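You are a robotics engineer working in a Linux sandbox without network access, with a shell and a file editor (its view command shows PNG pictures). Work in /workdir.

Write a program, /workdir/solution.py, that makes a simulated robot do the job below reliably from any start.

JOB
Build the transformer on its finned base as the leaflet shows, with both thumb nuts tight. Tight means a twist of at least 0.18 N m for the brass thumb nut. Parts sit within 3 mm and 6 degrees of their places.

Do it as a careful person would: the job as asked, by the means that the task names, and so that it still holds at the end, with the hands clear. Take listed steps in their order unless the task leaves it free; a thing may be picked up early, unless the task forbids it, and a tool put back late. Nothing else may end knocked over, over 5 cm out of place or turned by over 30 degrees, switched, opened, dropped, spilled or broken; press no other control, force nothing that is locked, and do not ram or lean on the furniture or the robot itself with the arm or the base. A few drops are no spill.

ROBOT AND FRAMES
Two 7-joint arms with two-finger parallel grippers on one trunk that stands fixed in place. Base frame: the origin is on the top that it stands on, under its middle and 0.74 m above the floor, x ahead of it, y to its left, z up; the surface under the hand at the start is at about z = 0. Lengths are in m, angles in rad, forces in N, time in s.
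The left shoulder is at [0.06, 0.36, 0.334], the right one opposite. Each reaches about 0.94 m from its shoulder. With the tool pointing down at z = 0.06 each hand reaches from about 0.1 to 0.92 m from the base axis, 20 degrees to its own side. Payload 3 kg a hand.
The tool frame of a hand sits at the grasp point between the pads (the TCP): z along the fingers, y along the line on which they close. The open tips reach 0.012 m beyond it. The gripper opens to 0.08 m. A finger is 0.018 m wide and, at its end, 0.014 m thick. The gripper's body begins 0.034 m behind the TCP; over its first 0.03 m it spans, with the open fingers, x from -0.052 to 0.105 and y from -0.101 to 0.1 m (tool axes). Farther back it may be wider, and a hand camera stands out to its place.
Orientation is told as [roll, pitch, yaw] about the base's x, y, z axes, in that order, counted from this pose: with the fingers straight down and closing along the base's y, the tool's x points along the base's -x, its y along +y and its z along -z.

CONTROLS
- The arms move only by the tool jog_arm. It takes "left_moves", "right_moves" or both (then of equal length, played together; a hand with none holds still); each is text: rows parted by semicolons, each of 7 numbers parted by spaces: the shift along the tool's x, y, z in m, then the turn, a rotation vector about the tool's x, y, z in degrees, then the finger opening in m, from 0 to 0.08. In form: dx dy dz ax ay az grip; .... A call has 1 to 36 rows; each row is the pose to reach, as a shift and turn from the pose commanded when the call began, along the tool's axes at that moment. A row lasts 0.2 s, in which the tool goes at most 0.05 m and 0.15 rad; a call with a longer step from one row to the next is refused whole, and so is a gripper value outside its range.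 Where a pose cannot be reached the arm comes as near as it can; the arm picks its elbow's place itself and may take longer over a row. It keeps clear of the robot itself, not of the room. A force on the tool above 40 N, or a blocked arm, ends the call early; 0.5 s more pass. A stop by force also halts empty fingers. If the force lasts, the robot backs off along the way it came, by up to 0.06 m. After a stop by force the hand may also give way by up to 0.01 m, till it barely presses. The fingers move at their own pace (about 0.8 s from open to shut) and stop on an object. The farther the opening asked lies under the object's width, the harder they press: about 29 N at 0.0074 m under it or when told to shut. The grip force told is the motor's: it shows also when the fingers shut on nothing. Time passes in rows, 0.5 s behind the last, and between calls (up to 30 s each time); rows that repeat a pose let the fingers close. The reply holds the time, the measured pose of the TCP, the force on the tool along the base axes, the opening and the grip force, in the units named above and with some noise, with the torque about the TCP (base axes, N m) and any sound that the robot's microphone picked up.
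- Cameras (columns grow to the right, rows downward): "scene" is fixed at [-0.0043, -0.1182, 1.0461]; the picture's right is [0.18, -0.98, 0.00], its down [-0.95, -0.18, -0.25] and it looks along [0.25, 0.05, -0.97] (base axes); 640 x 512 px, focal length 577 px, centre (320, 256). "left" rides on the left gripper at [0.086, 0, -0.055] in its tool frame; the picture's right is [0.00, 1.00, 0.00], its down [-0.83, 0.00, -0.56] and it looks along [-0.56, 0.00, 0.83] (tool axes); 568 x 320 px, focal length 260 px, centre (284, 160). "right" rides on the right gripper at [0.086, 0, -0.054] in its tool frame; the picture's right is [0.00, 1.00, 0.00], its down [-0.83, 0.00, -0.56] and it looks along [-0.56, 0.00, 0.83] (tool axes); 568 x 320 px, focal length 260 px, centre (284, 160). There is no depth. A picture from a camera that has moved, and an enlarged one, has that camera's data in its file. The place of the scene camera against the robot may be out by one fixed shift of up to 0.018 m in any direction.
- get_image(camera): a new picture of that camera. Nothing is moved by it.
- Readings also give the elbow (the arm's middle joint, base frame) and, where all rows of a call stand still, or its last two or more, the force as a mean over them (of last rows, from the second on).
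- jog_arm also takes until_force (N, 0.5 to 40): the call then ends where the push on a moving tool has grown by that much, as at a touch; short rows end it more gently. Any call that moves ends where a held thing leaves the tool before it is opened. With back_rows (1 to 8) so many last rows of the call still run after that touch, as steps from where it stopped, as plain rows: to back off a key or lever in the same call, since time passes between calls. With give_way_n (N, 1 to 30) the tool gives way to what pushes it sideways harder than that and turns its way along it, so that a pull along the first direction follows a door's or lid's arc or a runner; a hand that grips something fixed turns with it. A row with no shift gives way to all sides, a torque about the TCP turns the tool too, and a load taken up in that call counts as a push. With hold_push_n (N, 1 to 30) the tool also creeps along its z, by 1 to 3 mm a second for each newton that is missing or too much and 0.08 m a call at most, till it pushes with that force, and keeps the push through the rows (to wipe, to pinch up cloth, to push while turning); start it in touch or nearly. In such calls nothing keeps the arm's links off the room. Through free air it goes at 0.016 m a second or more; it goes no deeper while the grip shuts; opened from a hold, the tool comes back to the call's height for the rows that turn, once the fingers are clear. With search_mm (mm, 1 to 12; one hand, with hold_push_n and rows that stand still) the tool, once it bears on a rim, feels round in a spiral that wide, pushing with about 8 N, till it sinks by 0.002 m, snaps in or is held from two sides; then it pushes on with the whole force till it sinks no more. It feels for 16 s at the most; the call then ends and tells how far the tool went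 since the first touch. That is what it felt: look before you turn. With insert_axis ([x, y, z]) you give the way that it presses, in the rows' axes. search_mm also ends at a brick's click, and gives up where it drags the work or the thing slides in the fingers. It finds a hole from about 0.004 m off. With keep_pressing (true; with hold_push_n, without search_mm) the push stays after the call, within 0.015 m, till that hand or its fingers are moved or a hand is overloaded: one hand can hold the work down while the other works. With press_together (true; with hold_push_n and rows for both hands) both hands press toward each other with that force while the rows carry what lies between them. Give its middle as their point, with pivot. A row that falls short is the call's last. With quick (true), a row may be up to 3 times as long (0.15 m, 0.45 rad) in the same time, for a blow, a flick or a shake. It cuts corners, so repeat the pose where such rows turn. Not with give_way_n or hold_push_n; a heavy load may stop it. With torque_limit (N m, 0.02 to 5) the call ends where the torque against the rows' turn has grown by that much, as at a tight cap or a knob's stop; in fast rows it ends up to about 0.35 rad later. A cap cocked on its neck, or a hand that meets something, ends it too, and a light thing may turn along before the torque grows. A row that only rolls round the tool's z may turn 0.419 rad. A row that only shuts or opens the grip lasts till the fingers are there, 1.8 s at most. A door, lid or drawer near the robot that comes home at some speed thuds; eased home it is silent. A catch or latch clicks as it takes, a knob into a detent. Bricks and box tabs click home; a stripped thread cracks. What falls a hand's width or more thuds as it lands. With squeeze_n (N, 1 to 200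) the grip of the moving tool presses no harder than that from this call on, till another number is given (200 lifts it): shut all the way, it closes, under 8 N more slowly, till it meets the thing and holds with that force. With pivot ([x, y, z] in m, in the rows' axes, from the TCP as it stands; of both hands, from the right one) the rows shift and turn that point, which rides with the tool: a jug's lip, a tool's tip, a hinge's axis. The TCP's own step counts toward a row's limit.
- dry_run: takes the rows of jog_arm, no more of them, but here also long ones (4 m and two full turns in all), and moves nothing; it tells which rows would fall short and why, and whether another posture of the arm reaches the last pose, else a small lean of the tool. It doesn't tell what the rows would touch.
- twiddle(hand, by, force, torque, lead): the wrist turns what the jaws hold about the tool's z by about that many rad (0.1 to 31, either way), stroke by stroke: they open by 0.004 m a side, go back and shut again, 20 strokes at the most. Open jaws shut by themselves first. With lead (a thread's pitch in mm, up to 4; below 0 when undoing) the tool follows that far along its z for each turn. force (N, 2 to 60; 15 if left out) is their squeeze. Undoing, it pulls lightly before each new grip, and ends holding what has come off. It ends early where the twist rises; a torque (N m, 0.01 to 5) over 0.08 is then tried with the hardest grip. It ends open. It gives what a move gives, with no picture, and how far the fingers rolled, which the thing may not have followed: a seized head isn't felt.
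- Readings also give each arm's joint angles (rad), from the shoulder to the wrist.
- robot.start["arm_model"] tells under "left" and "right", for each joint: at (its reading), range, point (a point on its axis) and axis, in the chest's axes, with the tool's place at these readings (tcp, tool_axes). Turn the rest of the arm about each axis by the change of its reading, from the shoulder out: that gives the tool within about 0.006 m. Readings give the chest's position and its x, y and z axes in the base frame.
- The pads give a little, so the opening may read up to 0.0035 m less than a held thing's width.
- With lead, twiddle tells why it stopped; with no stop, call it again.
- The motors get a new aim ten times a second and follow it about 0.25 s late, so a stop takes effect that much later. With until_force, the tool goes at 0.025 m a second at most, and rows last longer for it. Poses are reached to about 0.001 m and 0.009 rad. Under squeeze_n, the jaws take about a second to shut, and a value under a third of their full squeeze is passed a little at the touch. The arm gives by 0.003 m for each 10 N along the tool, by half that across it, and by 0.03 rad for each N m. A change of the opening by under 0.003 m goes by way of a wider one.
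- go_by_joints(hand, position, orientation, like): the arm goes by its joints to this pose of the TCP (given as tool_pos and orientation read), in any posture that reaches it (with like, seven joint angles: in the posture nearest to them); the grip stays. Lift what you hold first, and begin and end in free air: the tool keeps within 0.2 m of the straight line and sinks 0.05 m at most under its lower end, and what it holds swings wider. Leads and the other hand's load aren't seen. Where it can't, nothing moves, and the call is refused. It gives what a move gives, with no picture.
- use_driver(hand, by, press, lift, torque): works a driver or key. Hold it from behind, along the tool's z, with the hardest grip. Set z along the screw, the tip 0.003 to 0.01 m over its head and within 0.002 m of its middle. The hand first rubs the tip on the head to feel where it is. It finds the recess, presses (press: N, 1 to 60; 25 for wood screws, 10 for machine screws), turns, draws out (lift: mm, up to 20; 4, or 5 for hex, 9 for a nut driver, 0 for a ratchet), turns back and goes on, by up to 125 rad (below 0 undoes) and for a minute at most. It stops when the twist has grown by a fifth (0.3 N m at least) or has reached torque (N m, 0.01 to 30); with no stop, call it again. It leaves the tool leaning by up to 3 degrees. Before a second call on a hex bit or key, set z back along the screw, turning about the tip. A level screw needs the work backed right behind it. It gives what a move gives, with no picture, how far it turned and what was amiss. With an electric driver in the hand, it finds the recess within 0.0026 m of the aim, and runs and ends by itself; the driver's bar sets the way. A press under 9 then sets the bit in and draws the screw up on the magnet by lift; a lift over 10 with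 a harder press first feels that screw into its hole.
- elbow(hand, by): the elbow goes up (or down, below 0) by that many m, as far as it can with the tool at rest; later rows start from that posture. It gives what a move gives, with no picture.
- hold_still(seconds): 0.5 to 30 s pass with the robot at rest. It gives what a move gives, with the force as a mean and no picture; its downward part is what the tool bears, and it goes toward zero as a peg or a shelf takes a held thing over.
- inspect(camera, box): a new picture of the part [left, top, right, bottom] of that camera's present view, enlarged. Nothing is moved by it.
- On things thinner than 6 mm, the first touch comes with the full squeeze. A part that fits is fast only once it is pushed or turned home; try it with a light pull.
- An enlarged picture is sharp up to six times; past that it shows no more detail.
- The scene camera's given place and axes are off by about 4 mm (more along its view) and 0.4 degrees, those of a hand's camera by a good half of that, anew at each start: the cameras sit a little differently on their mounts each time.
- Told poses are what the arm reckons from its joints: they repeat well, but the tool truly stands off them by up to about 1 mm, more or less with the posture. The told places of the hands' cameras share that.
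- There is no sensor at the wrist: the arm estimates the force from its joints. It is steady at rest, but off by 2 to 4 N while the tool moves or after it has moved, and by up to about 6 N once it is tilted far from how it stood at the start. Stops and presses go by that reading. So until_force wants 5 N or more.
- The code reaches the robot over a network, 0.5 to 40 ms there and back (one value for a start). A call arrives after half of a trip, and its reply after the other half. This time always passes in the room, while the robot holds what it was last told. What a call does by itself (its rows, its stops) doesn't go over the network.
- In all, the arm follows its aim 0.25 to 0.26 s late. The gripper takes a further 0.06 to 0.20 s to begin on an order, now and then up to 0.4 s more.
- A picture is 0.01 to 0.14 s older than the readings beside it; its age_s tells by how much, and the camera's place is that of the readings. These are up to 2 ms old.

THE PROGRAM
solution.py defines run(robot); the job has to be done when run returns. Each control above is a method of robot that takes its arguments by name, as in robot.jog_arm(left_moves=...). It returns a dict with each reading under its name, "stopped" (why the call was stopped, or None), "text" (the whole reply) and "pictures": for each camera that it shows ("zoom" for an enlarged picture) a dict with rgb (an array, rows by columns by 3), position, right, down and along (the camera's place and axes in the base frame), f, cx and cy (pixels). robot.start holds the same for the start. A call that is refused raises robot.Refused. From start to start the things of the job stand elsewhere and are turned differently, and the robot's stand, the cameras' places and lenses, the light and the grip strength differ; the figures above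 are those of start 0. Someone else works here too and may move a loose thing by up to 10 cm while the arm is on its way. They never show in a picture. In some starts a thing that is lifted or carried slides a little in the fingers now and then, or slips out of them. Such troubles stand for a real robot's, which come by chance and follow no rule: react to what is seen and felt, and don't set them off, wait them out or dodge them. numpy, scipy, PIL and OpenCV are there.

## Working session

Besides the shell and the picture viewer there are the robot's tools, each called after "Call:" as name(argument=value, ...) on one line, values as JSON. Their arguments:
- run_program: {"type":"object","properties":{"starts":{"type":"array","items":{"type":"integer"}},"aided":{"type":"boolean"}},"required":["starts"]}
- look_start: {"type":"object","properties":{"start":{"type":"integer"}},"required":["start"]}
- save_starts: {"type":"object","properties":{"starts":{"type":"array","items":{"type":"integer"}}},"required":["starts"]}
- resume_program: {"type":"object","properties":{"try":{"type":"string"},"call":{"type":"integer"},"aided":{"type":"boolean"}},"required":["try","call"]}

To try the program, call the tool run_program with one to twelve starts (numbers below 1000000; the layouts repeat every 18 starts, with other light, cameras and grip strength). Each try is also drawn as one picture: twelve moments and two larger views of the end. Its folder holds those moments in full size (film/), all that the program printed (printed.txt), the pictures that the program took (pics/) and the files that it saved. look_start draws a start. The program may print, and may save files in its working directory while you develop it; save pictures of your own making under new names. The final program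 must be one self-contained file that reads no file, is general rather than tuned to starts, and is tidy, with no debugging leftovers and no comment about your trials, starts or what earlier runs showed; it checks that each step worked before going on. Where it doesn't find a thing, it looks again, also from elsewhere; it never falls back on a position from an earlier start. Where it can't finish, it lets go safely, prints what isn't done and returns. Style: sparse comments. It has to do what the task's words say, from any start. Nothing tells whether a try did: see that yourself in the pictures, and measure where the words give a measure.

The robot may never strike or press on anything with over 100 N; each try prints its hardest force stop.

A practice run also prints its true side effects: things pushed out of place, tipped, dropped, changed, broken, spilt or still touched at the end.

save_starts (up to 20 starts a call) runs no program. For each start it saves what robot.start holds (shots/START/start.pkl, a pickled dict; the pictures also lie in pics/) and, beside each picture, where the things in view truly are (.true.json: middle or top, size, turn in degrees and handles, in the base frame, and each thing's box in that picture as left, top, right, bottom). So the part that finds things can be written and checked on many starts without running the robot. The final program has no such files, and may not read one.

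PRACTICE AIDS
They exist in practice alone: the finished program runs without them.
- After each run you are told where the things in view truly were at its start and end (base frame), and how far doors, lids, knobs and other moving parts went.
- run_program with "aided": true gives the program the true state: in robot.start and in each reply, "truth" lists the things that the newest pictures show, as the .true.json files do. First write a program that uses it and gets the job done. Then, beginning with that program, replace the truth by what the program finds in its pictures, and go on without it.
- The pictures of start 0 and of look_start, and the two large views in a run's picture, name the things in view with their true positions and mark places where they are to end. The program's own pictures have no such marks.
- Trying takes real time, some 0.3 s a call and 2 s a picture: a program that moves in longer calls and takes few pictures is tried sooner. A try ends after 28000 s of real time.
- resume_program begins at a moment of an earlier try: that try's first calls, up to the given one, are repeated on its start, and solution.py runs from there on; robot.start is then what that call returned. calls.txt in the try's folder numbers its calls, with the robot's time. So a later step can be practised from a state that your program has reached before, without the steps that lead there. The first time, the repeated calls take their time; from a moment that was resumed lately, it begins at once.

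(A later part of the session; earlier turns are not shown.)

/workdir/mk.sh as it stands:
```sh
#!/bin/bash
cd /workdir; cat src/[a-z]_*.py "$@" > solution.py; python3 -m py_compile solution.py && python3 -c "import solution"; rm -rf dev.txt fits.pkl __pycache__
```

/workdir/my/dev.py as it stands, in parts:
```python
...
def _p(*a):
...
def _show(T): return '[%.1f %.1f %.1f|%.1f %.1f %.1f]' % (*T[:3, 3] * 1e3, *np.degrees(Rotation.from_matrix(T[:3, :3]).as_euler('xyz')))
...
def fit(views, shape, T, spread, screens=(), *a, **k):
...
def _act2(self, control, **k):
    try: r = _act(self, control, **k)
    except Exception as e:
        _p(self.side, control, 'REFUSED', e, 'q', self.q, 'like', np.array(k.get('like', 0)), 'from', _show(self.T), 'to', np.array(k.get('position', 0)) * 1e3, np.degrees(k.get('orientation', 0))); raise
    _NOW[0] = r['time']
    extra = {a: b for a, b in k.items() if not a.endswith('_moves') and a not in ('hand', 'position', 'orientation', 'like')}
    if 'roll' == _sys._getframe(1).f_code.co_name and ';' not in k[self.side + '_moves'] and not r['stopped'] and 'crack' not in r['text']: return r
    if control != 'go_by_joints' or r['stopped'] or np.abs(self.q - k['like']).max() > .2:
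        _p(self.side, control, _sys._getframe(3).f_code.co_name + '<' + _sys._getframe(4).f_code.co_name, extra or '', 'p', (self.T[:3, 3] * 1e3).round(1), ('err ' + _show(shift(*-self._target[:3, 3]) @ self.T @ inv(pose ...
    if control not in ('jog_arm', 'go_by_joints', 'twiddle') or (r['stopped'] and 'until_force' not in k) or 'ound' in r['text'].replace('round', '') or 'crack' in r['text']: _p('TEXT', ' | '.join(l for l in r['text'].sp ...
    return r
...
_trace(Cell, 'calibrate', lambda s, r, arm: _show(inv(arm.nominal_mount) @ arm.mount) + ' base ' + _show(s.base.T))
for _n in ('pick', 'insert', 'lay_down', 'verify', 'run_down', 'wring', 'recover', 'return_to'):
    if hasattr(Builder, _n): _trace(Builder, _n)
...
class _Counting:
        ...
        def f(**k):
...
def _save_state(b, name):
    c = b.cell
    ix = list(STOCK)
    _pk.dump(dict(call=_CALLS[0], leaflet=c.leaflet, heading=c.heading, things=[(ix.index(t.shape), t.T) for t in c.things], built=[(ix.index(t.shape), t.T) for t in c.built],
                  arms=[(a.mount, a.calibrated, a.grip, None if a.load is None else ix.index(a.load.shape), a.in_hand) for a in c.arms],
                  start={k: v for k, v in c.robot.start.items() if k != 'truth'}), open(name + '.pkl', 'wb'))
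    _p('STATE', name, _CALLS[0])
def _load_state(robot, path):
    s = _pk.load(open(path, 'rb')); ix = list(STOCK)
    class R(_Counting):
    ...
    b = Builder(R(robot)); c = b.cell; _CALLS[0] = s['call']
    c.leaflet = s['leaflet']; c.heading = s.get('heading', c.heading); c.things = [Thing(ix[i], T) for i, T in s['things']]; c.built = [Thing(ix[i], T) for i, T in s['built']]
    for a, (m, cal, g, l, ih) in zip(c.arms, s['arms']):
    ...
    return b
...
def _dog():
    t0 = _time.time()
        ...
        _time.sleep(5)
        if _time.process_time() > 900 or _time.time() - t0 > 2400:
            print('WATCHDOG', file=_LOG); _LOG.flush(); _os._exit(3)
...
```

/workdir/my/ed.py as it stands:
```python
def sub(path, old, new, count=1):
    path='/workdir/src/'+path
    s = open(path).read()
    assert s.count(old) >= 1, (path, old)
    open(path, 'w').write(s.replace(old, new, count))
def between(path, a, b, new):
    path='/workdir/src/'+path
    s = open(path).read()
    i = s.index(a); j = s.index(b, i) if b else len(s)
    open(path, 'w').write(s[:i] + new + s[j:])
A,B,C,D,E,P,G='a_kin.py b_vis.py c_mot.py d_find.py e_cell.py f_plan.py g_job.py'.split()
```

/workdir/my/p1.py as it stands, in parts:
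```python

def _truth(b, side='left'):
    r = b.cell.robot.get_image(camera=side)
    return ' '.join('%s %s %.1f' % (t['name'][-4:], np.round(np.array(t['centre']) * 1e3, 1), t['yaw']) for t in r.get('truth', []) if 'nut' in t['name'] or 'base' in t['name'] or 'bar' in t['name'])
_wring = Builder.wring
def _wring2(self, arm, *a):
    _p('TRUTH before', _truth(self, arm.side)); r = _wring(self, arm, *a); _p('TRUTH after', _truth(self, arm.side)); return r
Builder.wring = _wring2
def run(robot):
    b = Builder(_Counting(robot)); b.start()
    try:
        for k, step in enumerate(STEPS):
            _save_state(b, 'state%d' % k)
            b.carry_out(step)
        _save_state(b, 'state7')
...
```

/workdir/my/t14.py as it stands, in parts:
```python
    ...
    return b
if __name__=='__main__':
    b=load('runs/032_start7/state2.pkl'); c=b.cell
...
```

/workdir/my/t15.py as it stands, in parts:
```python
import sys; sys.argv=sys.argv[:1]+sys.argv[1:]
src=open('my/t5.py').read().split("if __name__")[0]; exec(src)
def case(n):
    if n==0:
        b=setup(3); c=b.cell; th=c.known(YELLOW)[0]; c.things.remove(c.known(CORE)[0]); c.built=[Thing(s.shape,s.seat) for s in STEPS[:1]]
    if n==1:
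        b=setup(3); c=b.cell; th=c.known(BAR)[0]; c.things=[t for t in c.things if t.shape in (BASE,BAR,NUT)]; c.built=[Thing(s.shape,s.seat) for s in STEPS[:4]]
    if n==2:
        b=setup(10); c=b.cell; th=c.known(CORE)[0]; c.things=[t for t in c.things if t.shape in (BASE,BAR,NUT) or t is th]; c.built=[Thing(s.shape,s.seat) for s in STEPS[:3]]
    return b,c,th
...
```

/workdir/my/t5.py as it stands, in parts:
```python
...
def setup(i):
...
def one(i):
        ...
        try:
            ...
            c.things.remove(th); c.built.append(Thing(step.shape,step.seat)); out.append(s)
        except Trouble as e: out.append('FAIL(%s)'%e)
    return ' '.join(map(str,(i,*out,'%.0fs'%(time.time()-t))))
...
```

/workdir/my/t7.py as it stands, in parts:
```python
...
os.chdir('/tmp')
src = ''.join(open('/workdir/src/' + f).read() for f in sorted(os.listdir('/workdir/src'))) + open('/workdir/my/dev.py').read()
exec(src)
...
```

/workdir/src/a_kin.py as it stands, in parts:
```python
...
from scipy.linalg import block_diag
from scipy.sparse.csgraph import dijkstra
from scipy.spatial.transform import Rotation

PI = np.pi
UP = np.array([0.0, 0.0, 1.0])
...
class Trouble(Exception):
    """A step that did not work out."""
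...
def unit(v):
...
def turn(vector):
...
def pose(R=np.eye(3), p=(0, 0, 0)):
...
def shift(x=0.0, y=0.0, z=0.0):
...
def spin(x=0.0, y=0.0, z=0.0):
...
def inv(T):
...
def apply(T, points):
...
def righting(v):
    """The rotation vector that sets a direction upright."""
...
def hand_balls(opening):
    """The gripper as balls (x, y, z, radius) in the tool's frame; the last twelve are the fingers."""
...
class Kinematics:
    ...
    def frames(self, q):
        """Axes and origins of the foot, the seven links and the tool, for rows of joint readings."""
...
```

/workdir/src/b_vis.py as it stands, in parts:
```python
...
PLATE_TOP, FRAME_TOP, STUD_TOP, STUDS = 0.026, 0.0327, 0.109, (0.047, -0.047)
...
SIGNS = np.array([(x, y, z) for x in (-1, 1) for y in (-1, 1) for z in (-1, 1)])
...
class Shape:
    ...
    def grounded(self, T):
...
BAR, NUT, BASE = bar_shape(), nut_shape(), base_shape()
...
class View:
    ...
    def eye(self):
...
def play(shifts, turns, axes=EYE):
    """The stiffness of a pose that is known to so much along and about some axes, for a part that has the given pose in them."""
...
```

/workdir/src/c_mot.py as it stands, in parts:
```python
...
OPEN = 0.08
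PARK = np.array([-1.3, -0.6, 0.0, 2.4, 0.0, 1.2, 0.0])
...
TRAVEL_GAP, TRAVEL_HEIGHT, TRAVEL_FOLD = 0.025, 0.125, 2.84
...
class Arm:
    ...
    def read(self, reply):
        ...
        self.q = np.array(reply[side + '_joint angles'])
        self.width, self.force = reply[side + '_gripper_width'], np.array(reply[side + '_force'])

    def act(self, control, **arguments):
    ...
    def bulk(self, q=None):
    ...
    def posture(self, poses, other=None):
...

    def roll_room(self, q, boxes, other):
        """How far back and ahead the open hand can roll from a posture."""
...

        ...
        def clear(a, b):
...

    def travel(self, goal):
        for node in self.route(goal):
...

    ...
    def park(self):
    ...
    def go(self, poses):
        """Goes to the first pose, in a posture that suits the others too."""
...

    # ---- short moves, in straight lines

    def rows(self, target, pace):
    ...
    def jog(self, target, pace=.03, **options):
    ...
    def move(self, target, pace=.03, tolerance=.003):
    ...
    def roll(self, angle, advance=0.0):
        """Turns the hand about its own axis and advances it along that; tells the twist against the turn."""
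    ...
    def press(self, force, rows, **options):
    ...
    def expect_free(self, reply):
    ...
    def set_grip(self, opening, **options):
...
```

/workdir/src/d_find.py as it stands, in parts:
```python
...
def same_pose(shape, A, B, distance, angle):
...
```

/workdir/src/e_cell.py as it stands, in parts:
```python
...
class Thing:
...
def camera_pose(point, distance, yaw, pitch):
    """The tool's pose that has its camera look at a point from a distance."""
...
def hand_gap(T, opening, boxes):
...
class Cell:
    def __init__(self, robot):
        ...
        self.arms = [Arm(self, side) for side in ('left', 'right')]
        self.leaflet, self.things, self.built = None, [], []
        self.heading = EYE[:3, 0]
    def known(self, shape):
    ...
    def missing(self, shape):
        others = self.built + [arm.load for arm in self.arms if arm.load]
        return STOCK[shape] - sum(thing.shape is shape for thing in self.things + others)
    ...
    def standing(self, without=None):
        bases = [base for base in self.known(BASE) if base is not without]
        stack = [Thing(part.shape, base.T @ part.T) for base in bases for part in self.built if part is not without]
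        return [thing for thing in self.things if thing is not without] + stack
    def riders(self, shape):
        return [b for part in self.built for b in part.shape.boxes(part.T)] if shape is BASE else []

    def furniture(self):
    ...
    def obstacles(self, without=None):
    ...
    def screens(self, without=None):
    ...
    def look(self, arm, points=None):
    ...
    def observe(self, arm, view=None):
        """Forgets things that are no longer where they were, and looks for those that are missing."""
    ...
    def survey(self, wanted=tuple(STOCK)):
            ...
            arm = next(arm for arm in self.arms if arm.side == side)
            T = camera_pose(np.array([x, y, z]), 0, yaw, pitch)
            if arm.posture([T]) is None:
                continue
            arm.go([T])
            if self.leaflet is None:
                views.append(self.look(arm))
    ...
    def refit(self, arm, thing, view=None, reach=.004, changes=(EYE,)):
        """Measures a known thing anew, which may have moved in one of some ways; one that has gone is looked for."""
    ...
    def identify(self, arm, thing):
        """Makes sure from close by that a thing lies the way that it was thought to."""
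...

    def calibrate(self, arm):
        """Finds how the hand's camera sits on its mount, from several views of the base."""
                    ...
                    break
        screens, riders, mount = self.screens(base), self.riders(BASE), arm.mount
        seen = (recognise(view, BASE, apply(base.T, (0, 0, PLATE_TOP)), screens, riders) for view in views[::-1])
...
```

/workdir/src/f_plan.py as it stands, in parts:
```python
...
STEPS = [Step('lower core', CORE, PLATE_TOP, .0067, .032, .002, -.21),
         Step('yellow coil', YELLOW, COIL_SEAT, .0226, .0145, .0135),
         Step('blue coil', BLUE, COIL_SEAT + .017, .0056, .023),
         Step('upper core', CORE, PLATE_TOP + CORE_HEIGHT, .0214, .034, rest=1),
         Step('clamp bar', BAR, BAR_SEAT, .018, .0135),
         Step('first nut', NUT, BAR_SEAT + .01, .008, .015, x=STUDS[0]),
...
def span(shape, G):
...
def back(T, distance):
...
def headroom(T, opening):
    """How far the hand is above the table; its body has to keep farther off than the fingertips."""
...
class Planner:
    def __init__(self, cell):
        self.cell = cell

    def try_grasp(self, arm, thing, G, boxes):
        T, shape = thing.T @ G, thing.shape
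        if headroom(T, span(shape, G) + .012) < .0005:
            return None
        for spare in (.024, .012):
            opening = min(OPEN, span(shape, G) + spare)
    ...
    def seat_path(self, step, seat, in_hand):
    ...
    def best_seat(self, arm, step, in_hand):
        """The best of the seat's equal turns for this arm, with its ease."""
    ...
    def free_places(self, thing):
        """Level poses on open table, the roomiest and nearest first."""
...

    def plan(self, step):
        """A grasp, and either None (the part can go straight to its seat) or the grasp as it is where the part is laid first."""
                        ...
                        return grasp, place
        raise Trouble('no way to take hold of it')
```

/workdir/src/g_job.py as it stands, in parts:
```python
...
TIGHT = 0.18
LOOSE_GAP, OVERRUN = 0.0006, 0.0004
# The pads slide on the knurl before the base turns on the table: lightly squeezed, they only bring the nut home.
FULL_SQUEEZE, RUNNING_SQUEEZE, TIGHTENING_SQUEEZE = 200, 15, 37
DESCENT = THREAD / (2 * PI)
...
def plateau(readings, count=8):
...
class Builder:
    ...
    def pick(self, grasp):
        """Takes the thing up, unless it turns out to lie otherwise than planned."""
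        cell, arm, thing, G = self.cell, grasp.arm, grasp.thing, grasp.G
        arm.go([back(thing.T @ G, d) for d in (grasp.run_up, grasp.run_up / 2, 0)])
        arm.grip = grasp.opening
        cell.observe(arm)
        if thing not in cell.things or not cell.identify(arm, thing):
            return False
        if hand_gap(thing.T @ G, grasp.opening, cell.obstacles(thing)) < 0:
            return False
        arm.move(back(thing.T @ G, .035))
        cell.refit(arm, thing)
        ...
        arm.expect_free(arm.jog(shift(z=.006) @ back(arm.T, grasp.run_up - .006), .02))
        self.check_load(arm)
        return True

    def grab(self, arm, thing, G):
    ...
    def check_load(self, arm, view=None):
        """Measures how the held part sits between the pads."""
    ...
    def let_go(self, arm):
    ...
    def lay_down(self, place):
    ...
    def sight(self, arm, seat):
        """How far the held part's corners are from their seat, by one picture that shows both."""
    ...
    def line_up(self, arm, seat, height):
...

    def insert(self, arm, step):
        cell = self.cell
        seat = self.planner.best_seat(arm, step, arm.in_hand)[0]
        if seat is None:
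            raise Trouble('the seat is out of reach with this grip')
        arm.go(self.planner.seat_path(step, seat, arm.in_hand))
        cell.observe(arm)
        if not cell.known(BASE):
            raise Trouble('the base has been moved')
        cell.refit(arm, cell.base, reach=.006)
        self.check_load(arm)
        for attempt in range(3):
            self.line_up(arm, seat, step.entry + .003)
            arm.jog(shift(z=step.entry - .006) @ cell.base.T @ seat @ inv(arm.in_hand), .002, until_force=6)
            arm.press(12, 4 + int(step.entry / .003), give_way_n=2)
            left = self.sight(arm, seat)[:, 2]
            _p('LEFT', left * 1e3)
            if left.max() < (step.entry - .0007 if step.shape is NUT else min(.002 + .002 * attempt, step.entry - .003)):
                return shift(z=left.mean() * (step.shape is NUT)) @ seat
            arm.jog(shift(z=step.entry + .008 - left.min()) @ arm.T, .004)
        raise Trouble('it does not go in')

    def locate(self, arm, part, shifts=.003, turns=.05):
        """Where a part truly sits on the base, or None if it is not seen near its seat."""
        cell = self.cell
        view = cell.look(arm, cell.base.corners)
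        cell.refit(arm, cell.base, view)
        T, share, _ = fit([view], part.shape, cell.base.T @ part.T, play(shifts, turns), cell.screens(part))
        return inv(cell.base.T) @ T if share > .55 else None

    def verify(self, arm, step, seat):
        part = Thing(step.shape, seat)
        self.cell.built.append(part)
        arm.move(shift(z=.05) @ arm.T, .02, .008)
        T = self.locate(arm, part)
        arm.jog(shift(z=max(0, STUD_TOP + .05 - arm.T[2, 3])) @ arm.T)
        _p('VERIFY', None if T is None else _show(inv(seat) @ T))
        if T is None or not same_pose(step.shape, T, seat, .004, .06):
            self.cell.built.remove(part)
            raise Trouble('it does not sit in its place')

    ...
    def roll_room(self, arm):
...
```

```bash
cd /workdir && cat > my/e1.py <<'EOF'
exec(open('my/ed.py').read())
sub(A, "from scipy.sparse.csgraph import dijkstra\n", "")
between(C, "    def roll_room(self, q, boxes, other):", "    def travel(self, goal):", '''    def roll_room(self):
        """How far back and ahead the open hand can roll."""
        room = []
        for way in (-1, 1):
            q = self.q + way * np.arange(0, 5.8, .1)[:, None] * np.eye(7)[6] * self.kin.mirror
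            gaps = self.gaps(q, self.cell.furniture(), hand_balls(.04), self.other.bulk())
            slack = np.minimum(q - self.kin.low, self.kin.high - q)[:, 6]
            spare = np.min([gaps[:, 0] - .012, gaps[:, 2], (slack - .2) * .05], 0)
            passable = np.cumprod(spare > min(spare[0], 0) - .003)
            room.append(way * .1 * max(np.flatnonzero(passable * spare > 0), default=0))
        return room

    # ---- long moves, by the joints

    def route(self, goal):
        """Joint angles that lead round everything to a goal, found by growing a tree of free moves from each end."""
        boxes, carried, other = self.cell.obstacles(), self.carried(), self.other.bulk()
        ends, wanted = np.array([self.q, goal]), np.array([TRAVEL_GAP, TRAVEL_HEIGHT, 0])
        lacking, tips = np.minimum(self.gaps(ends, boxes, carried, other) - wanted, 0), self.kin.frames(ends)[1][:, -1]

        def free_share(a, b):
            q = np.linspace(a, b, int(np.abs(b - a).max() / .04) + 3)
            near = np.clip(1.8 - np.linalg.norm(self.kin.frames(q)[1][:, -1:] - tips, axis=2) / .15, 0, 1)
            least = wanted + (near[..., None] * lacking).min(1) - .002
            return np.cumprod((self.gaps(q, boxes, carried, other) >= least).all(1)).mean()

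        if free_share(*ends) == 1:
            return [goal]
        low, high = self.kin.low + .12, self.kin.high - .12
        low[3], high[3] = .7, TRAVEL_FOLD - .05
        trees = [[[end]] for end in ends]
        for k in range(1500):
            centre = self.q + np.clip(self.random.uniform(-.5, 1.5), 0, 1) * (goal - self.q)
            target = np.clip(centre + self.random.normal(0, self.random.uniform(.2, min(.6 + k / 200, 1.6)), 7), low, high)
            for tree in trees[::(-1) ** k]:
                path = tree[np.argmin(np.linalg.norm(np.array([path[-1] for path in tree]) - target, axis=1))]
                share = free_share(path[-1], target)
                if share < 1:
                    target = path[-1] + .7 * share * (target - path[-1])
                    if np.abs(target - path[-1]).max() < .08:
                        break
                tree.append(path + [target])
            else:
                if share == 1:
                    return self.pull_taut(trees[0][-1] + trees[1][-1][-2::-1], free_share)[1:]
        raise Trouble(f'no clear way for the {self.side} arm')

    def pull_taut(self, path, free_share):
        for _ in range(25 * (len(path) - 2)):
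            i = self.random.integers(1, len(path) - 1)
            a, b = path[i - 1], path[i + 1]
            q = path[i] + self.random.uniform(0, 1, 7) ** 2 * ((a + b) / 2 - path[i])
            if len(path) > 3 and free_share(a, b) == 1:
                del path[i]
            elif free_share(a, q) == 1 and free_share(q, b) == 1:
                path[i] = q
        return path

''')
EOF
python3 my/e1.py; OMP_NUM_THREADS=1 python3 my/t14.py | tail -3
cat > my/t16.py <<'EOF'
src=open('my/t5.py').read().split("if __name__")[0]; exec(src)
def leg(arm,poses,tag,out):
    q=arm.posture(poses)
    if q is None: out.append(tag+':NOPOSE'); return
    for a,goal in ((arm.other,PARK),(arm,q)):
        if a is not arm and not a.busy: continue
        t=time.time()
        try:
            r=a.route(goal); P=np.array([a.q]+r); L=np.abs(np.diff(P,axis=0)).max(1).sum(); D=np.abs(goal-a.q).max()
            if len(r)>1: out.append('%s:%d/%.1f/%.1f/%.1fs'%(tag if a is arm else 'park',len(r),L,D,time.time()-t))
        except Trouble: out.append(tag+':NOWAY')
        a.q=goal
def one(i):
    b=setup(i); c=b.cell; out=[]
    for n,step in enumerate(STEPS):
        try:
            if not c.known(step.shape): continue
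            for _ in range(4):
                g,pl=b.planner.plan(step); arm=g.arm; th=g.thing
                leg(arm,[back(th.T@g.G,d) for d in (g.run_up,g.run_up/2,0)],'p%d'%n,out)
                c.things.remove(th); arm.load,arm.in_hand,arm.width=th,inv(g.G),span(th.shape,g.G)
                if pl is None:
                    seat=b.planner.best_seat(arm,step,arm.in_hand)[0]
                    leg(arm,b.planner.seat_path(step,seat,arm.in_hand),'s%d'%n,out); arm.load=None
                    c.built.append(Thing(step.shape,step.seat)); break
                T=pl.thing.T@pl.G
                leg(arm,[shift(z=.012)@back(T,d) for d in (pl.run_up,pl.run_up/2)]+[T],'l%d'%n,out); arm.load=None
                th.T=pl.rest; c.things.append(th)
        except Trouble as e: out.append('FAIL(%s)'%e)
    return ' '.join(map(str,(i,*out)))
if __name__=='__main__':
    from multiprocessing import Pool
    with Pool(2) as p:
        for o in p.imap(one,[int(a) for a in sys.argv[1:]] or sorted(set(range(18))-{1,2,5,17})): print(o,flush=True)
EOF
OMP_NUM_THREADS=1 timeout 560 python3 my/t16.py
```

```text
 0.104 0.114 0.125 0.138 0.152 0.167 0.179 0.192 0.107 0.118 0.129 0.139 0.151 0.166 0.182 0.172 0.177 0.18  0.185 0.116 0.099 0.068 0.116 0.116 0.112 0.111 0.111 0.107 0.179 0.179 0.188 0.176 0.176 0.185]
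[array([-0.7  , -0.987, -0.292,  1.407,  0.995,  0.877, -0.787]), array([-0.029, -1.326,  0.697,  1.486,  1.77 ,  0.573, -1.522]), array([ 0.24 , -1.15 ,  1.756,  1.845,  1.482,  0.909, -2.41 ]), array([-0.321, -0.998,  1.903,  2.205,  1.192,  1.245, -3.299])]
9.959808111190796
0 p0:2/1.6/1.6/0.2s s0:3/1.6/1.5/1.4s park:3/2.7/1.8/2.7s s1:2/2.7/2.7/0.3s park:2/1.9/1.9/0.4s park:2/1.9/1.9/0.2s p4:2/2.8/2.8/2.0s s4:2/2.7/2.7/0.4s park:2/1.8/1.8/0.2s s6:3/4.1/4.1/4.7s
3 FAIL(no way to take hold of it) p2:2/2.3/2.3/0.3s p3:2/3.5/3.5/0.9s s3:2/3.3/3.3/1.4s FAIL(no way to take hold of it) p5:2/3.3/3.3/3.0s s5:2/3.9/3.9/1.4s park:3/2.2/1.9/2.5s p6:3/2.2/2.2/1.5s s6:4/1.7/1.7/1.2s
4 s0:2/3.5/3.5/0.5s p1:2/2.6/2.6/1.9s s1:2/2.0/2.0/0.5s p2:2/2.5/2.3/2.1s s2:2/2.7/2.7/0.7s p4:2/2.6/2.6/0.3s l4:2/3.9/3.9/1.7s p4:2/2.6/1.4/1.3s s4:2/1.0/1.0/0.2s s5:2/2.6/2.6/0.6s
6 p0:2/3.4/3.4/0.4s s0:3/2.9/2.9/1.5s l1:2/1.3/1.3/0.4s p2:2/1.8/1.8/0.8s l2:2/1.5/1.5/0.2s p2:2/3.7/3.7/1.0s p3:4/2.5/2.2/3.1s s3:2/2.2/2.2/1.0s park:2/3.2/3.2/2.4s p4:2/1.9/1.9/0.3s park:2/2.0/2.0/0.3s p4:2/2.9/2.9/0.4s s4:2/2.7/2.7/0.3s s5:2/2.9/2.9/1.1s p6:2/3.7/3.7/1.0s s6:2/1.9/1.9/0.8s
7 p0:3/3.1/1.7/5.3s p2:3/3.8/1.3/9.7s l2:5/5.0/2.1/9.2s p2:3/2.3/2.3/4.1s s2:3/1.3/1.3/1.6s p3:2/2.3/2.3/0.6s s3:2/1.9/1.9/0.4s park:2/2.3/1.6/2.1s p4:2/2.4/2.4/0.3s park:2/2.6/2.6/0.6s p4:2/2.8/2.8/0.7s s4:2/3.2/3.1/0.8s p5:2/1.9/1.8/1.8s l5:3/3.3/2.9/5.6s park:3/3.8/1.9/7.0s p5:2/3.2/3.2/2.6s s5:2/2.6/2.6/1.0s park:3/3.2/2.1/3.4s s6:2/2.5/2.5/2.1s
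8 p1:2/2.1/1.8/0.2s l2:2/2.8/2.8/0.5s p2:2/1.0/1.0/0.5s p3:2/1.9/1.9/0.7s s3:2/1.9/1.9/0.9s p4:2/0.9/0.9/0.4s s4:2/1.7/1.7/1.3s park:3/2.4/1.8/2.6s s5:2/0.9/0.9/0.2s s6:2/1.3/1.3/0.2s
9 p1:2/1.4/1.4/0.5s s5:2/1.8/1.8/0.2s
10 p0:2/2.4/2.3/0.3s l0:2/2.6/2.6/2.2s park:2/2.2/2.2/0.2s p0:2/2.0/2.0/1.4s l0:2/2.8/2.2/0.4s p0:3/2.6/2.4/3.1s s1:3/1.3/1.2/1.7s p2:2/1.8/1.8/1.1s s2:2/1.8/1.8/0.2s FAIL(no way to take hold of it) p4:2/2.6/2.6/1.4s s4:3/2.6/2.6/4.1s p6:2/2.1/2.1/1.2s
11 p0:2/3.0/3.0/2.4s s0:2/3.8/3.8/1.9s p1:2/2.0/2.0/0.3s p3:2/2.2/2.1/2.2s s3:2/1.4/1.4/0.4s park:2/2.1/1.5/0.5s p4:2/2.1/2.1/1.6s s4:2/1.9/1.9/0.7s p5:2/3.6/3.6/0.9s s5:2/3.1/2.9/0.3s park:3/2.5/1.7/2.1s s6:2/2.6/2.2/0.6s
12 p0:2/3.2/3.2/0.4s s0:2/2.2/2.2/0.8s p1:2/3.4/3.4/0.5s s1:3/2.6/2.6/1.3s p2:2/0.7/0.7/0.1s s2:2/1.6/1.6/0.6s p3:2/1.8/1.8/1.5s s3:2/2.4/2.4/0.4s p4:2/4.3/4.3/2.0s s4:2/4.3/4.3/2.0s p6:2/2.2/1.9/1.2s s6:2/2.0/2.0/0.2s
13 s1:2/1.0/1.0/0.5s s2:3/4.0/3.7/8.2s s3:2/1.2/1.2/0.2s p5:2/1.0/1.0/0.3s s5:2/0.8/0.8/0.2s p6:2/0.7/0.7/0.1s s6:2/0.9/0.9/0.1s
14 p2:2/2.8/2.8/0.5s s2:2/4.2/4.2/0.4s p4:2/2.8/2.8/0.3s s4:2/2.8/2.8/0.3s p6:2/2.1/2.1/0.3s
15 p0:2/2.3/2.3/1.1s p1:2/1.8/1.8/0.3s s1:2/2.2/1.8/0.3s p2:3/4.6/4.5/2.7s s2:2/2.7/2.7/1.4s park:2/2.9/2.8/1.5s p4:2/2.7/2.7/0.4s s6:2/1.5/1.5/0.2s
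16 p0:2/2.9/2.9/0.3s s1:2/0.6/0.6/0.3s s2:2/4.4/4.1/2.1s p3:2/1.3/1.2/0.2s s3:2/1.4/1.4/0.3s l4:2/2.8/2.8/0.3s p4:2/3.1/3.1/1.5s s4:2/2.3/2.2/1.8s p5:3/2.0/1.8/1.9s s5:3/2.0/1.6/1.2s p6:2/1.2/1.1/0.3s s6:3/1.3/1.2/0.8s
```

```bash
cd /workdir && cat > my/e2.py <<'EOF'
exec(open('my/ed.py').read())
# ---- arm: grip force
sub(C, "        self.width, self.force = reply[side + '_gripper_width'], np.array(reply[side + '_force'])\n",
 "        self.width, self.squeeze = reply[side + '_gripper_width'], reply[side + '_finger_force']\n        self.force = np.array(reply[side + '_force'])\n")
# ---- cell: built is a dict
sub(E, "self.leaflet, self.things, self.built = None, [], []", "self.leaflet, self.things, self.built = None, [], {}")
sub(E, "others = self.built + [arm.load for arm in self.arms if arm.load]", "others = [*self.built.values(), *(arm.load for arm in self.arms if arm.load)]")
sub(E, "for base in bases for part in self.built if part is not without]", "for base in bases for part in self.built.values() if part is not without]")
sub(E, "return [b for part in self.built for b in", "return [b for part in self.built.values() for b in")
between(E, "    def calibrate(self, arm):", "        screens, riders, mount", '''    def face_base(self, arm, yaw, pitch, aside=0.0):
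        """Turns the hand's camera on the base from about some side, if the arm can do that."""
        heading = np.arctan2(*(self.base.middle - arm.kin.shoulder)[1::-1])
        for spare in (0, -.3, .3, -.6, .6):
            T = camera_pose(apply(self.base.T, (0, 0, PLATE_TOP)), .24, heading / 2 + yaw + spare, pitch) @ shift(y=aside)
            if hand_gap(T, OPEN, self.obstacles()) > .025 and arm.posture([T]) is not None:
                arm.go([T])
                return True
        return False

    def calibrate(self, arm):
        """Finds how the hand's camera sits on its mount, from several views of the base."""
        base = self.base
        sides = ((-1.6, 0, .05), (-.8, .5, -.07), (0, 0, 0), (.8, .5, .07), (1.6, 0, -.05))
        views = [self.look(arm, base.corners + SIGNS * .015) for side in sides if self.face_base(arm, *side)]
''')
# ---- planner: failed grasps, spare place
sub(P, "        self.cell = cell\n\n    def try_grasp(self, arm, thing, G, boxes):\n        T, shape = thing.T @ G, thing.shape\n        if headroom(T, span(shape, G) + .012) < .0005:\n            return None\n",
"""        self.cell, self.tried = cell, []

    def try_grasp(self, arm, thing, G, boxes):
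        T, shape = thing.T @ G, thing.shape
        if headroom(T, span(shape, G) + .012) < .0005:
            return None
        if any(who is arm and np.abs((T - other) * [1, 1, 1, 15]).max() < .15 for who, other in self.tried):
            return None
""")
sub(P, "    def plan(self, step):", '''    def spare_place(self, arm):
        """Where the held thing can be laid down the way up that it was taken."""
        thing = arm.load
        rest = thing.shape.grounded(shift(*-thing.middle) @ thing.T)
        for drop in (0, .005, .015):
            for T in self.free_places(thing):
                place = self.try_grasp(arm, Thing(thing.shape, shift(z=drop) @ T @ rest), inv(arm.in_hand), self.cell.obstacles())
                if place:
                    place.rest = T @ rest
                    return place
        raise Trouble(f'no room to lay the {thing.shape.name} down')

    def plan(self, step):''')
sub(P, "        raise Trouble('no way to take hold of it')", "        self.tried.clear()\n        raise Trouble('no way to take hold of it')")

sub(G, "FULL_SQUEEZE, RUNNING_SQUEEZE, TIGHTENING_SQUEEZE = 200, 15, 37", "FULL_SQUEEZE, RUNNING_SQUEEZE, TIGHTENING_SQUEEZE = 200, 13, 29")
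between(G, "    def insert(self, arm, step):", None, '''    def insert(self, arm, step):
        """Pushes the held part into its seat, and tells where on the base it then is."""
        cell = self.cell
        seat = self.planner.best_seat(arm, step, arm.in_hand)[0]
        if seat is None:
            raise Trouble('the seat is out of reach with this grip')
        arm.go(self.planner.seat_path(step, seat, arm.in_hand))
        cell.observe(arm)
        if not cell.known(BASE):
            raise Trouble('the base has been moved')
        cell.refit(arm, cell.base, reach=.006)
        self.check_load(arm)
        for attempt in range(3):
            self.line_up(arm, seat, step.entry + .003)
            arm.jog(shift(z=step.entry - .006) @ cell.base.T @ seat @ inv(arm.in_hand), .002, until_force=6)
            arm.press(np.clip(arm.squeeze / 3, 7, 12), 4 + int(step.entry / .003), give_way_n=2)
            left = self.sight(arm, seat)[:, 2]
            _p('LEFT', left * 1e3)
            if left.max() < (step.entry - .0007 if step.shape is NUT else min(.002 + .002 * attempt, step.entry - .003)):
                return shift(z=left.mean() * (step.shape is NUT)) @ seat
            arm.jog(shift(z=step.entry + .008 - left.min()) @ arm.T, .004)
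        raise Trouble('it does not go in')

    def set_in(self, arm, step):
        part = Thing(step.shape, self.insert(arm, step))
        if step.shape is NUT:
            self.stroke(arm, part, min(arm.roll_room()[1], 4))
        else:
            self.let_go(arm)
        self.cell.built[step] = part
        arm.move(self.centre_on(arm, step, .001) if step.shape is NUT else shift(z=.05) @ arm.T, .02, .002 if step.shape is NUT else .008)

    def locate(self, arm, part, stiffness, rises=(0,)):
        """Where a part truly sits on the base, or None if it is not seen near its seat."""
        cell = self.cell
        view = cell.look(arm, cell.base.corners)
        cell.refit(arm, cell.base, view)
        fits = [fit([view], part.shape, cell.base.T @ shift(z=rise) @ part.T, stiffness, cell.screens(part)) for rise in rises]
        T, share, _ = max(fits, key=lambda f: f[1])
        return inv(cell.base.T) @ T if share > .55 else None

    def find_on_base(self, arm, step):
        """Looks for a part in or over its seat from other sides; one that is not there counts as lost."""
        cell, part = self.cell, self.cell.built[step]
        for yaw in (0, -1.2, 1.2):
            if cell.face_base(arm, yaw, .35):
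                T = self.locate(arm, part, play(.004, .2), np.linspace(0, step.entry, 4) + step.seat[2, 3] - part.T[2, 3])
                _p('FOUND', None if T is None else _show(inv(step.seat) @ T))
                if T is not None:
                    return T
        del cell.built[step]
        raise Trouble('it is not in its place')

    def retake(self, arm, step, T):
        """Lifts a part that sits badly off the base again."""
        cell = self.cell
        thing = Thing(step.shape, cell.base.T @ T)
        grasps = [S @ step.grasp for S in step.shape.symmetries if (T @ S)[2, :3] @ step.seat[2, :3] > .8]
        G = next((G for G in grasps if arm.posture([shift(z=step.high) @ thing.T @ G, thing.T @ G]) is not None), None)
        if G is None:
            raise Trouble('it sits badly and is out of reach')
        arm.go([shift(z=step.high) @ thing.T @ G, thing.T @ G])
        arm.grip = span(step.shape, G) + .016
        arm.move(back(thing.T @ G, .025))
        arm.expect_free(arm.jog(thing.T @ G, .004, until_force=8))
        self.grab(arm, thing, G)
        del cell.built[step]
        arm.expect_free(arm.jog(shift(z=step.high) @ arm.T, .005, give_way_n=2))

    def verify(self, step):
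        arm, part = self.nearest_arm(), self.cell.built[step]
        T = self.locate(arm, part, play(.003, .05))
        self.withdraw(arm)
        _p('VERIFY', None if T is None else _show(inv(part.T) @ T))
        if T is None or not same_pose(step.shape, T, part.T, .0035, .06):
            T = self.find_on_base(arm, step)
        if not same_pose(step.shape, T, part.T, .0035, .06):
            self.retake(arm, step, T)
            raise Trouble('it did not sit in its place')

    def nearest_arm(self):
        return min(self.cell.arms, key=lambda arm: np.linalg.norm(arm.T[:3, 3] - self.cell.base.middle) + (not arm.calibrated))

    def withdraw(self, arm):
        if arm.T[2, 3] < STUD_TOP + .055:
            arm.move(shift(z=STUD_TOP + .06 - arm.T[2, 3]) @ arm.T, .02, .01)

    # ---- the nuts

    def gauge(self, arm, step):
        """Measures how high a nut stands on its stud."""
        nut = self.cell.built[step]
        T = self.locate(arm, nut, play((.0003, .0003, .0015), (.01, .01, .001)), (0, -.0015))
        if T is None:
            raise Trouble('the nut is not seen on its stud')
        height = T[2, 3] - step.seat[2, 3]
        _p('NUT', _show(inv(step.seat) @ T))
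        nut.T = shift(z=height) @ step.seat
        return height

    def centre_on(self, arm, step, above=0.0):
        point = apply(self.cell.base.T @ self.cell.built[step].T, step.grasp[:3, 3]) + above * UP
        return pose(turn(righting(-arm.T[:3, 2])) @ arm.T[:3, :3], point)

    def hand_at(self, step):
        """An arm with its open hand round a nut that is on its stud."""
        cell, arm, in_hand = self.cell, self.nearest_arm(), inv(step.grasp)
        if np.linalg.norm((self.centre_on(arm, step) - arm.T)[:3, 3]) < .006:
            return arm
        options = {arm: self.planner.best_seat(arm, step, in_hand) for arm in cell.arms if arm.calibrated}
        arm = max(options, key=lambda arm: options[arm][1] * (1 + arm.busy))
        if options[arm][0] is None:
            raise Trouble('the nut is out of reach')
        path = self.planner.seat_path(step, options[arm][0], in_hand)
        arm.go(path)
        if self.locate(arm, cell.built[step], play(.001, .02), (0, -.002)) is None:
            T = self.find_on_base(arm, step)
            if not same_pose(NUT, shift(z=(step.seat - T)[2, 3]) @ T, step.seat, .003, .15):
                self.retake(arm, step, T)
                raise Trouble('the nut was not on its stud')
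            cell.built[step].T = shift(z=(T - step.seat)[2, 3]) @ step.seat
            arm.go(path)
        arm.grip = NUT.size[0] + .02
        self.gauge(arm, step)
        arm.move(self.centre_on(arm, step, .02))
        arm.expect_free(arm.jog(self.centre_on(arm, step), .004, until_force=8))
        return arm

    def stroke(self, arm, nut, angle):
        arm.roll(angle, angle * DESCENT)
        nut.T = shift(z=-angle * DESCENT) @ nut.T
        self.let_go(arm)

    def run_down(self, arm, step, gap):
        """Spins a nut down its stud till it stands so high above the bar; below zero, till the pads slide on it."""
        starts, turned, goal = [], 0.0, np.inf
        for _ in range(80):
            arm.roll(arm.roll_room()[0])
            height = self.gauge(arm, step)
            if goal - turned > 2 * PI:
                starts.append(height + turned * DESCENT)
                goal = (np.median(starts[-3:]) - gap) / DESCENT
            if goal - turned < .3:
                return
            arm.move(self.centre_on(arm, step))
            angle = min(arm.roll_room()[1], goal - turned)
            if angle < .25 or starts[-1] - starts[0] > .004:
                break
            arm.set_grip(0, squeeze_n=RUNNING_SQUEEZE)
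            self.stroke(arm, self.cell.built[step], angle)
            turned += angle
            if goal - turned < .3:
                return
        raise Trouble('the nut does not go down')

    def wring(self, arm, step):
        """Turns a nut that is home till the pads slide on it, and tells the twist that it took."""
        cell = self.cell
        behind, ahead = arm.roll_room()
        arm.roll(max(behind, min(0, ahead - 3.2)) + .3)
        idle = np.mean([arm.roll(-.02) for _ in range(15)])
        if self.gauge(arm, step) > .0025:
            return 0.0
        arm.move(self.centre_on(arm, step))
        arm.set_grip(0, squeeze_n=TIGHTENING_SQUEEZE)
        stud, heading, readings = shift(*step.seat[:3, 3]), cell.heading, []
        dragged = [stud @ spin(z=-a) @ inv(stud) for a in np.arange(0, .3, .04)]
        for _ in range(min(8, int(arm.roll_room()[1] / .27))):
            readings += [arm.roll(.03, .00001) - idle for _ in range(9)]
            cell.refit(arm, cell.base, changes=dragged)
            _p('TWIST', np.array(readings[-9:]), plateau(readings), np.degrees(np.arccos(min(1, heading @ cell.heading))))
            if plateau(readings[:-9]) >= TIGHT or heading @ cell.heading < np.cos(.12):
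                break
        if heading @ cell.heading > np.cos(.05):
            arm.roll(min(1.2, arm.roll_room()[1]))
            cell.refit(arm, cell.base, changes=dragged)
        self.let_go(arm)
        return plateau(readings)

    def run_on(self, step):
        """Leaves a little play under the first nut, which would otherwise lever the bar up."""
        arm = self.hand_at(step)
        self.run_down(arm, step, LOOSE_GAP)
        self.withdraw(arm)

    def tighten(self, step):
        arm = self.hand_at(step)
        for _ in range(3):
            self.run_down(arm, step, -OVERRUN)
            twist = self.wring(arm, step)
            _p('WRUNG', twist)
            if twist >= TIGHT:
                return self.withdraw(arm)
        raise Trouble(f'the twist came to only {twist:.2f} N m')

    # ---- the order of things

    def advance(self, step):
        """Does what is next to bring a part to its seat."""
        cell = self.cell
        arm = next((arm for arm in cell.arms if arm.load), None)
        if arm is not None:
            return self.set_in(arm, step)
        cell.survey((step.shape,))
        if not cell.known(step.shape):
            raise Trouble('it was not found')
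        grasp, place = self.planner.plan(step)
        if not grasp.arm.calibrated:
            cell.calibrate(grasp.arm)
        elif self.pick(grasp) and place is not None:
            self.lay_down(place)

    def recover(self, step, lay_aside):
        """Takes the hands up, and notes what has left them."""
        cell = self.cell
        for arm in cell.arms:
            if arm.load and arm.width < .004:
                arm.load = None
                if cell.known(BASE) and np.linalg.norm((arm.T - cell.base.T @ step.seat)[:2, 3]) < .03:
                    cell.built[step] = Thing(step.shape, step.seat)
            if arm.busy:
                if not arm.load:
                    arm.set_grip(max(arm.width + .012, .04))
                way = UP if arm.load or arm.T[2, 2] < -.97 else unit(.2 * UP - arm.T[:3, 2])
                if arm.T[2, 3] < .16:
                    arm.jog(shift(*way * (.17 - arm.T[2, 3])) @ arm.T, .02)
                cell.observe(arm)
            if arm.load and lay_aside:
                self.lay_down(self.planner.spare_place(arm))

    def carry_out(self, step, finish):
        cell, troubles, unsettled = self.cell, 0, False
        for _ in range(40):
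            try:
                if unsettled:
                    unsettled = False
                    self.recover(step, troubles % 3 == 0)
                if troubles >= 9:
                    break
                cell.survey((BASE,))
                if not cell.known(BASE):
                    raise Trouble('the base was not found')
                if step in cell.built:
                    return finish(step)
                self.advance(step)
            except (Trouble, cell.robot.Refused) as trouble:
                print(f'{step.name}: {trouble}')
                troubles, unsettled = troubles + 1, troubles < 11
        raise Trouble('it took too many tries')

    def start(self):
        arms = self.cell.arms
        arms[0].act('jog_arm', **{arm.side + '_moves': arm.rows(shift(z=.1) @ arm.T, .03) for arm in arms})
        self.cell.survey()

    def tasks(self):
        *stack, first, second = STEPS
        return ([(f'seat the {step.name}', step, self.verify) for step in stack] + [('put on the first nut', first, self.run_on)]
                + [(f'tighten the {step.name}', step, self.tighten) for step in (second, first)])

    def stand_clear(self):
        for arm in self.cell.arms:
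            try:
                if arm.load:
                    self.lay_down(self.planner.spare_place(arm))
                arm.park()
            except (Trouble, self.cell.robot.Refused) as trouble:
                print(f'while standing clear: {trouble}')


def run(robot):
    builder = Builder(robot)
    tasks = builder.tasks()
    try:
        builder.start()
        while tasks:
            builder.carry_out(*tasks[0][1:])
            tasks.pop(0)
        print('The transformer is built and both nuts are tight.')
    except (Trouble, robot.Refused) as trouble:
        print(f'Stopped because {trouble}. Not done: {", ".join(name for name, _, _ in tasks)}.')
    builder.stand_clear()
''')
sub(G, "        arm.go([back(thing.T @ G, d) for d in (grasp.run_up, grasp.run_up / 2, 0)])\n        arm.grip = grasp.opening\n        cell.observe(arm)\n        if thing not in cell.things or not cell.identify(arm, thing):\n            return False\n        if hand_gap(thing.T @ G, grasp.opening, cell.obstacles(thing)) < 0:\n            return False\n",
"""        self.planner.tried.append((arm, thing.T @ G))
        arm.go([back(thing.T @ G, d) for d in (grasp.run_up, grasp.run_up / 2, 0)])
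        arm.grip = grasp.opening
        cell.observe(arm)
        if thing not in cell.things or not cell.identify(arm, thing):
            return False
        if hand_gap(thing.T @ G, grasp.opening, cell.obstacles(thing)) < 0:
            return False
""")
sub(G, "        self.check_load(arm)\n        return True\n", "        self.planner.tried.clear()\n        self.check_load(arm)\n        return True\n")
EOF
python3 my/e2.py && sed -n 1,60p src/g_job.py
```

```text
# ---------------------------------------------------------------- the job

TIGHT = 0.18
LOOSE_GAP, OVERRUN = 0.0006, 0.0004
# The pads slide on the knurl before the base turns on the table: lightly squeezed, they only bring the nut home.
FULL_SQUEEZE, RUNNING_SQUEEZE, TIGHTENING_SQUEEZE = 200, 13, 29
DESCENT = THREAD / (2 * PI)


def between_pads(shape, in_hand, G):
    """Where a part comes to lie when the pads close on it: squared up and in the middle."""
    x, _, z = apply(in_hand, shape.middle)
    T = inv(G)
    return shift(*([x, 0, z] - apply(T, shape.middle))) @ T


def plateau(readings, count=8):
    return np.convolve(readings, np.ones(count) / count, 'valid').max() if len(readings) >= count else 0.0


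class Builder:
    def __init__(self, robot):
        self.cell = Cell(robot)
        self.planner = Planner(self.cell)

    # ---- taking and laying down

    def pick(self, grasp):
        """Takes the thing up, unless it turns out to lie otherwise than planned."""
        cell, arm, thing, G = self.cell, grasp.arm, grasp.thing, grasp.G
        self.planner.tried.append((arm, thing.T @ G))
        arm.go([back(thing.T @ G, d) for d in (grasp.run_up, grasp.run_up / 2, 0)])
        arm.grip = grasp.opening
        cell.observe(arm)
        if thing not in cell.things or not cell.identify(arm, thing):
            return False
        if hand_gap(thing.T @ G, grasp.opening, cell.obstacles(thing)) < 0:
            return False
        arm.move(back(thing.T @ G, .035))
        cell.refit(arm, thing)
        arm.move(back(thing.T @ G, .018), .01)
        arm.expect_free(arm.jog(thing.T @ G, .004, until_force=8))
        self.grab(arm, thing, G)
        cell.things.remove(thing)
        arm.expect_free(arm.jog(shift(z=.006) @ back(arm.T, grasp.run_up - .006), .02))
        self.planner.tried.clear()
        self.check_load(arm)
        return True

    def grab(self, arm, thing, G):
        in_hand = inv(arm.T) @ thing.T
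        arm.set_grip(0, squeeze_n=FULL_SQUEEZE)
        if not -.005 < arm.width - span(thing.shape, G) < .002:
            raise Trouble(f'the {thing.shape.name} is not in the grip')
        arm.load, arm.in_hand = thing, between_pads(thing.shape, in_hand, G)

    def check_load(self, arm, view=None):
        """Measures how the held part sits between the pads."""
```

```bash
cd /workdir && cat > my/e3.py <<'EOF'
exec(open('my/ed.py').read())
sub(C, "    # ---- short moves, in straight lines\n", '''    def gets_to(self, T):
        try:
            self.go([T])
        except Trouble:
            return False
        return True

    # ---- short moves, in straight lines
''')
sub(E, """            T = camera_pose(np.array([x, y, z]), 0, yaw, pitch)
            if arm.posture([T]) is None:
                continue
            arm.go([T])
""", """            if not arm.gets_to(camera_pose(np.array([x, y, z]), 0, yaw, pitch)):
                continue
""")
sub(E, """> .025 and arm.posture([T]) is not None:
                arm.go([T])
                return True""", """> .025 and arm.gets_to(T):
                return True""")
between(G, "    def set_in(self, arm, step):", "    def locate(", '''    def set_in(self, arm, step):
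        part = Thing(step.shape, self.insert(arm, step))
        self.cell.built[step], arm.load = part, None
        if step.shape is NUT:
            self.stroke(arm, part, min(arm.roll_room()[1], 4))
            arm.move(self.centre_on(arm, step, .001), .01, .002)
        else:
            self.let_go(arm)
            arm.move(shift(z=.05) @ arm.T, .02, .008)

''')
sub(G, """        if arm is not None:
            return self.set_in(arm, step)
""", """        if arm is not None and same_pose(step.shape, inv(step.grasp), arm.in_hand, .01, .3):
            return self.set_in(arm, step)
        if arm is not None:
            return self.lay_down(self.planner.spare_place(arm))
""")
sub(G, """        self.check_load(arm)
        T = shift(z=.012) @ place.thing.T @ inv(arm.in_hand)
""", """        try:
            self.check_load(arm)
        except Trouble:
            if arm.width < .004:
                raise
        T = shift(z=.012) @ place.thing.T @ inv(arm.in_hand)
""")
s=open('my/dev.py').read()
s=s.replace("built=[(ix.index(t.shape), t.T) for t in c.built]","built=[(STEPS.index(k), t.T) for k, t in c.built.items()]")
s=s.replace("c.built = [Thing(ix[i], T) for i, T in s['built']]","c.built = {STEPS[i]: Thing(STEPS[i].shape, T) for i, T in s['built']}")
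s=s.replace("('pick', 'insert', 'lay_down', 'verify', 'run_down', 'wring', 'recover', 'return_to')","('pick', 'insert', 'lay_down', 'verify', 'run_down', 'wring', 'recover', 'hand_at', 'retake', 'find_on_base')")
s=s.replace("r[self.side + '_finger_force'], 'F', self.force","r[self.side + '_finger_force'], 'F', np.array(r[self.side + '_force'])")
open('my/dev.py','w').write(s)
sub(C, "        self.force = np.array(reply[side + '_force'])\n", "")
for f in ('t5','t16'):
    s=open(f'my/{f}.py').read().replace("c.built.append(Thing(step.shape,step.seat))","c.built[step]=Thing(step.shape,step.seat)"); open(f'my/{f}.py','w').write(s)
s=open('my/t15.py').read().replace("[Thing(s.shape,s.seat) for s in STEPS[:1]]","{s:Thing(s.shape,s.seat) for s in STEPS[:1]}").replace("[Thing(s.shape,s.seat) for s in STEPS[:4]]","{s:Thing(s.shape,s.seat) for s in STEPS[:4]}").replace("[Thing(s.shape,s.seat) for s in STEPS[:3]]","{s:Thing(s.shape,s.seat) for s in STEPS[:3]}"); open('my/t15.py','w').write(s)
open('my/p1.py','w').write('''
def _truth(b, side='left'):
    r = b.cell.robot.get_image(camera=side)
    return ' '.join('%s %s %.1f' % (t['name'][-4:], np.round(np.array(t['centre']) * 1e3, 1), t['yaw']) for t in r.get('truth', []) if 'nut' in t['name'] or 'base' in t['name'] or 'bar' in t['name'])
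_carry = Builder.carry_out; _K = [0]
def _carry2(self, step, finish):
    _save_state(self, 'state%d' % _K[0]); _K[0] += 1
    return _carry(self, step, finish)
Builder.carry_out = _carry2
_run = run
def run(robot):
    _run(_Counting(robot))
''')
EOF
python3 my/e3.py; grep -n "\.force" src/*.py my/dev.py; sed -i 's/_time.process_time() > 900 or _time.time() - t0 > 2400/_time.process_time() > 1500 or _time.time() - t0 > 6000/' my/dev.py; ./mk.sh my/dev.py my/p1.py; OMP_NUM_THREADS=1 python3 my/t5.py 9 14
```

```text
9 l3.3 l3.3 l3.3 l3.3 l3.3 l3.3 l3.3 2s
14 l3.2 l3.2 l2.7 l3.3 l2.4 l3.3 l2.6 2s
```

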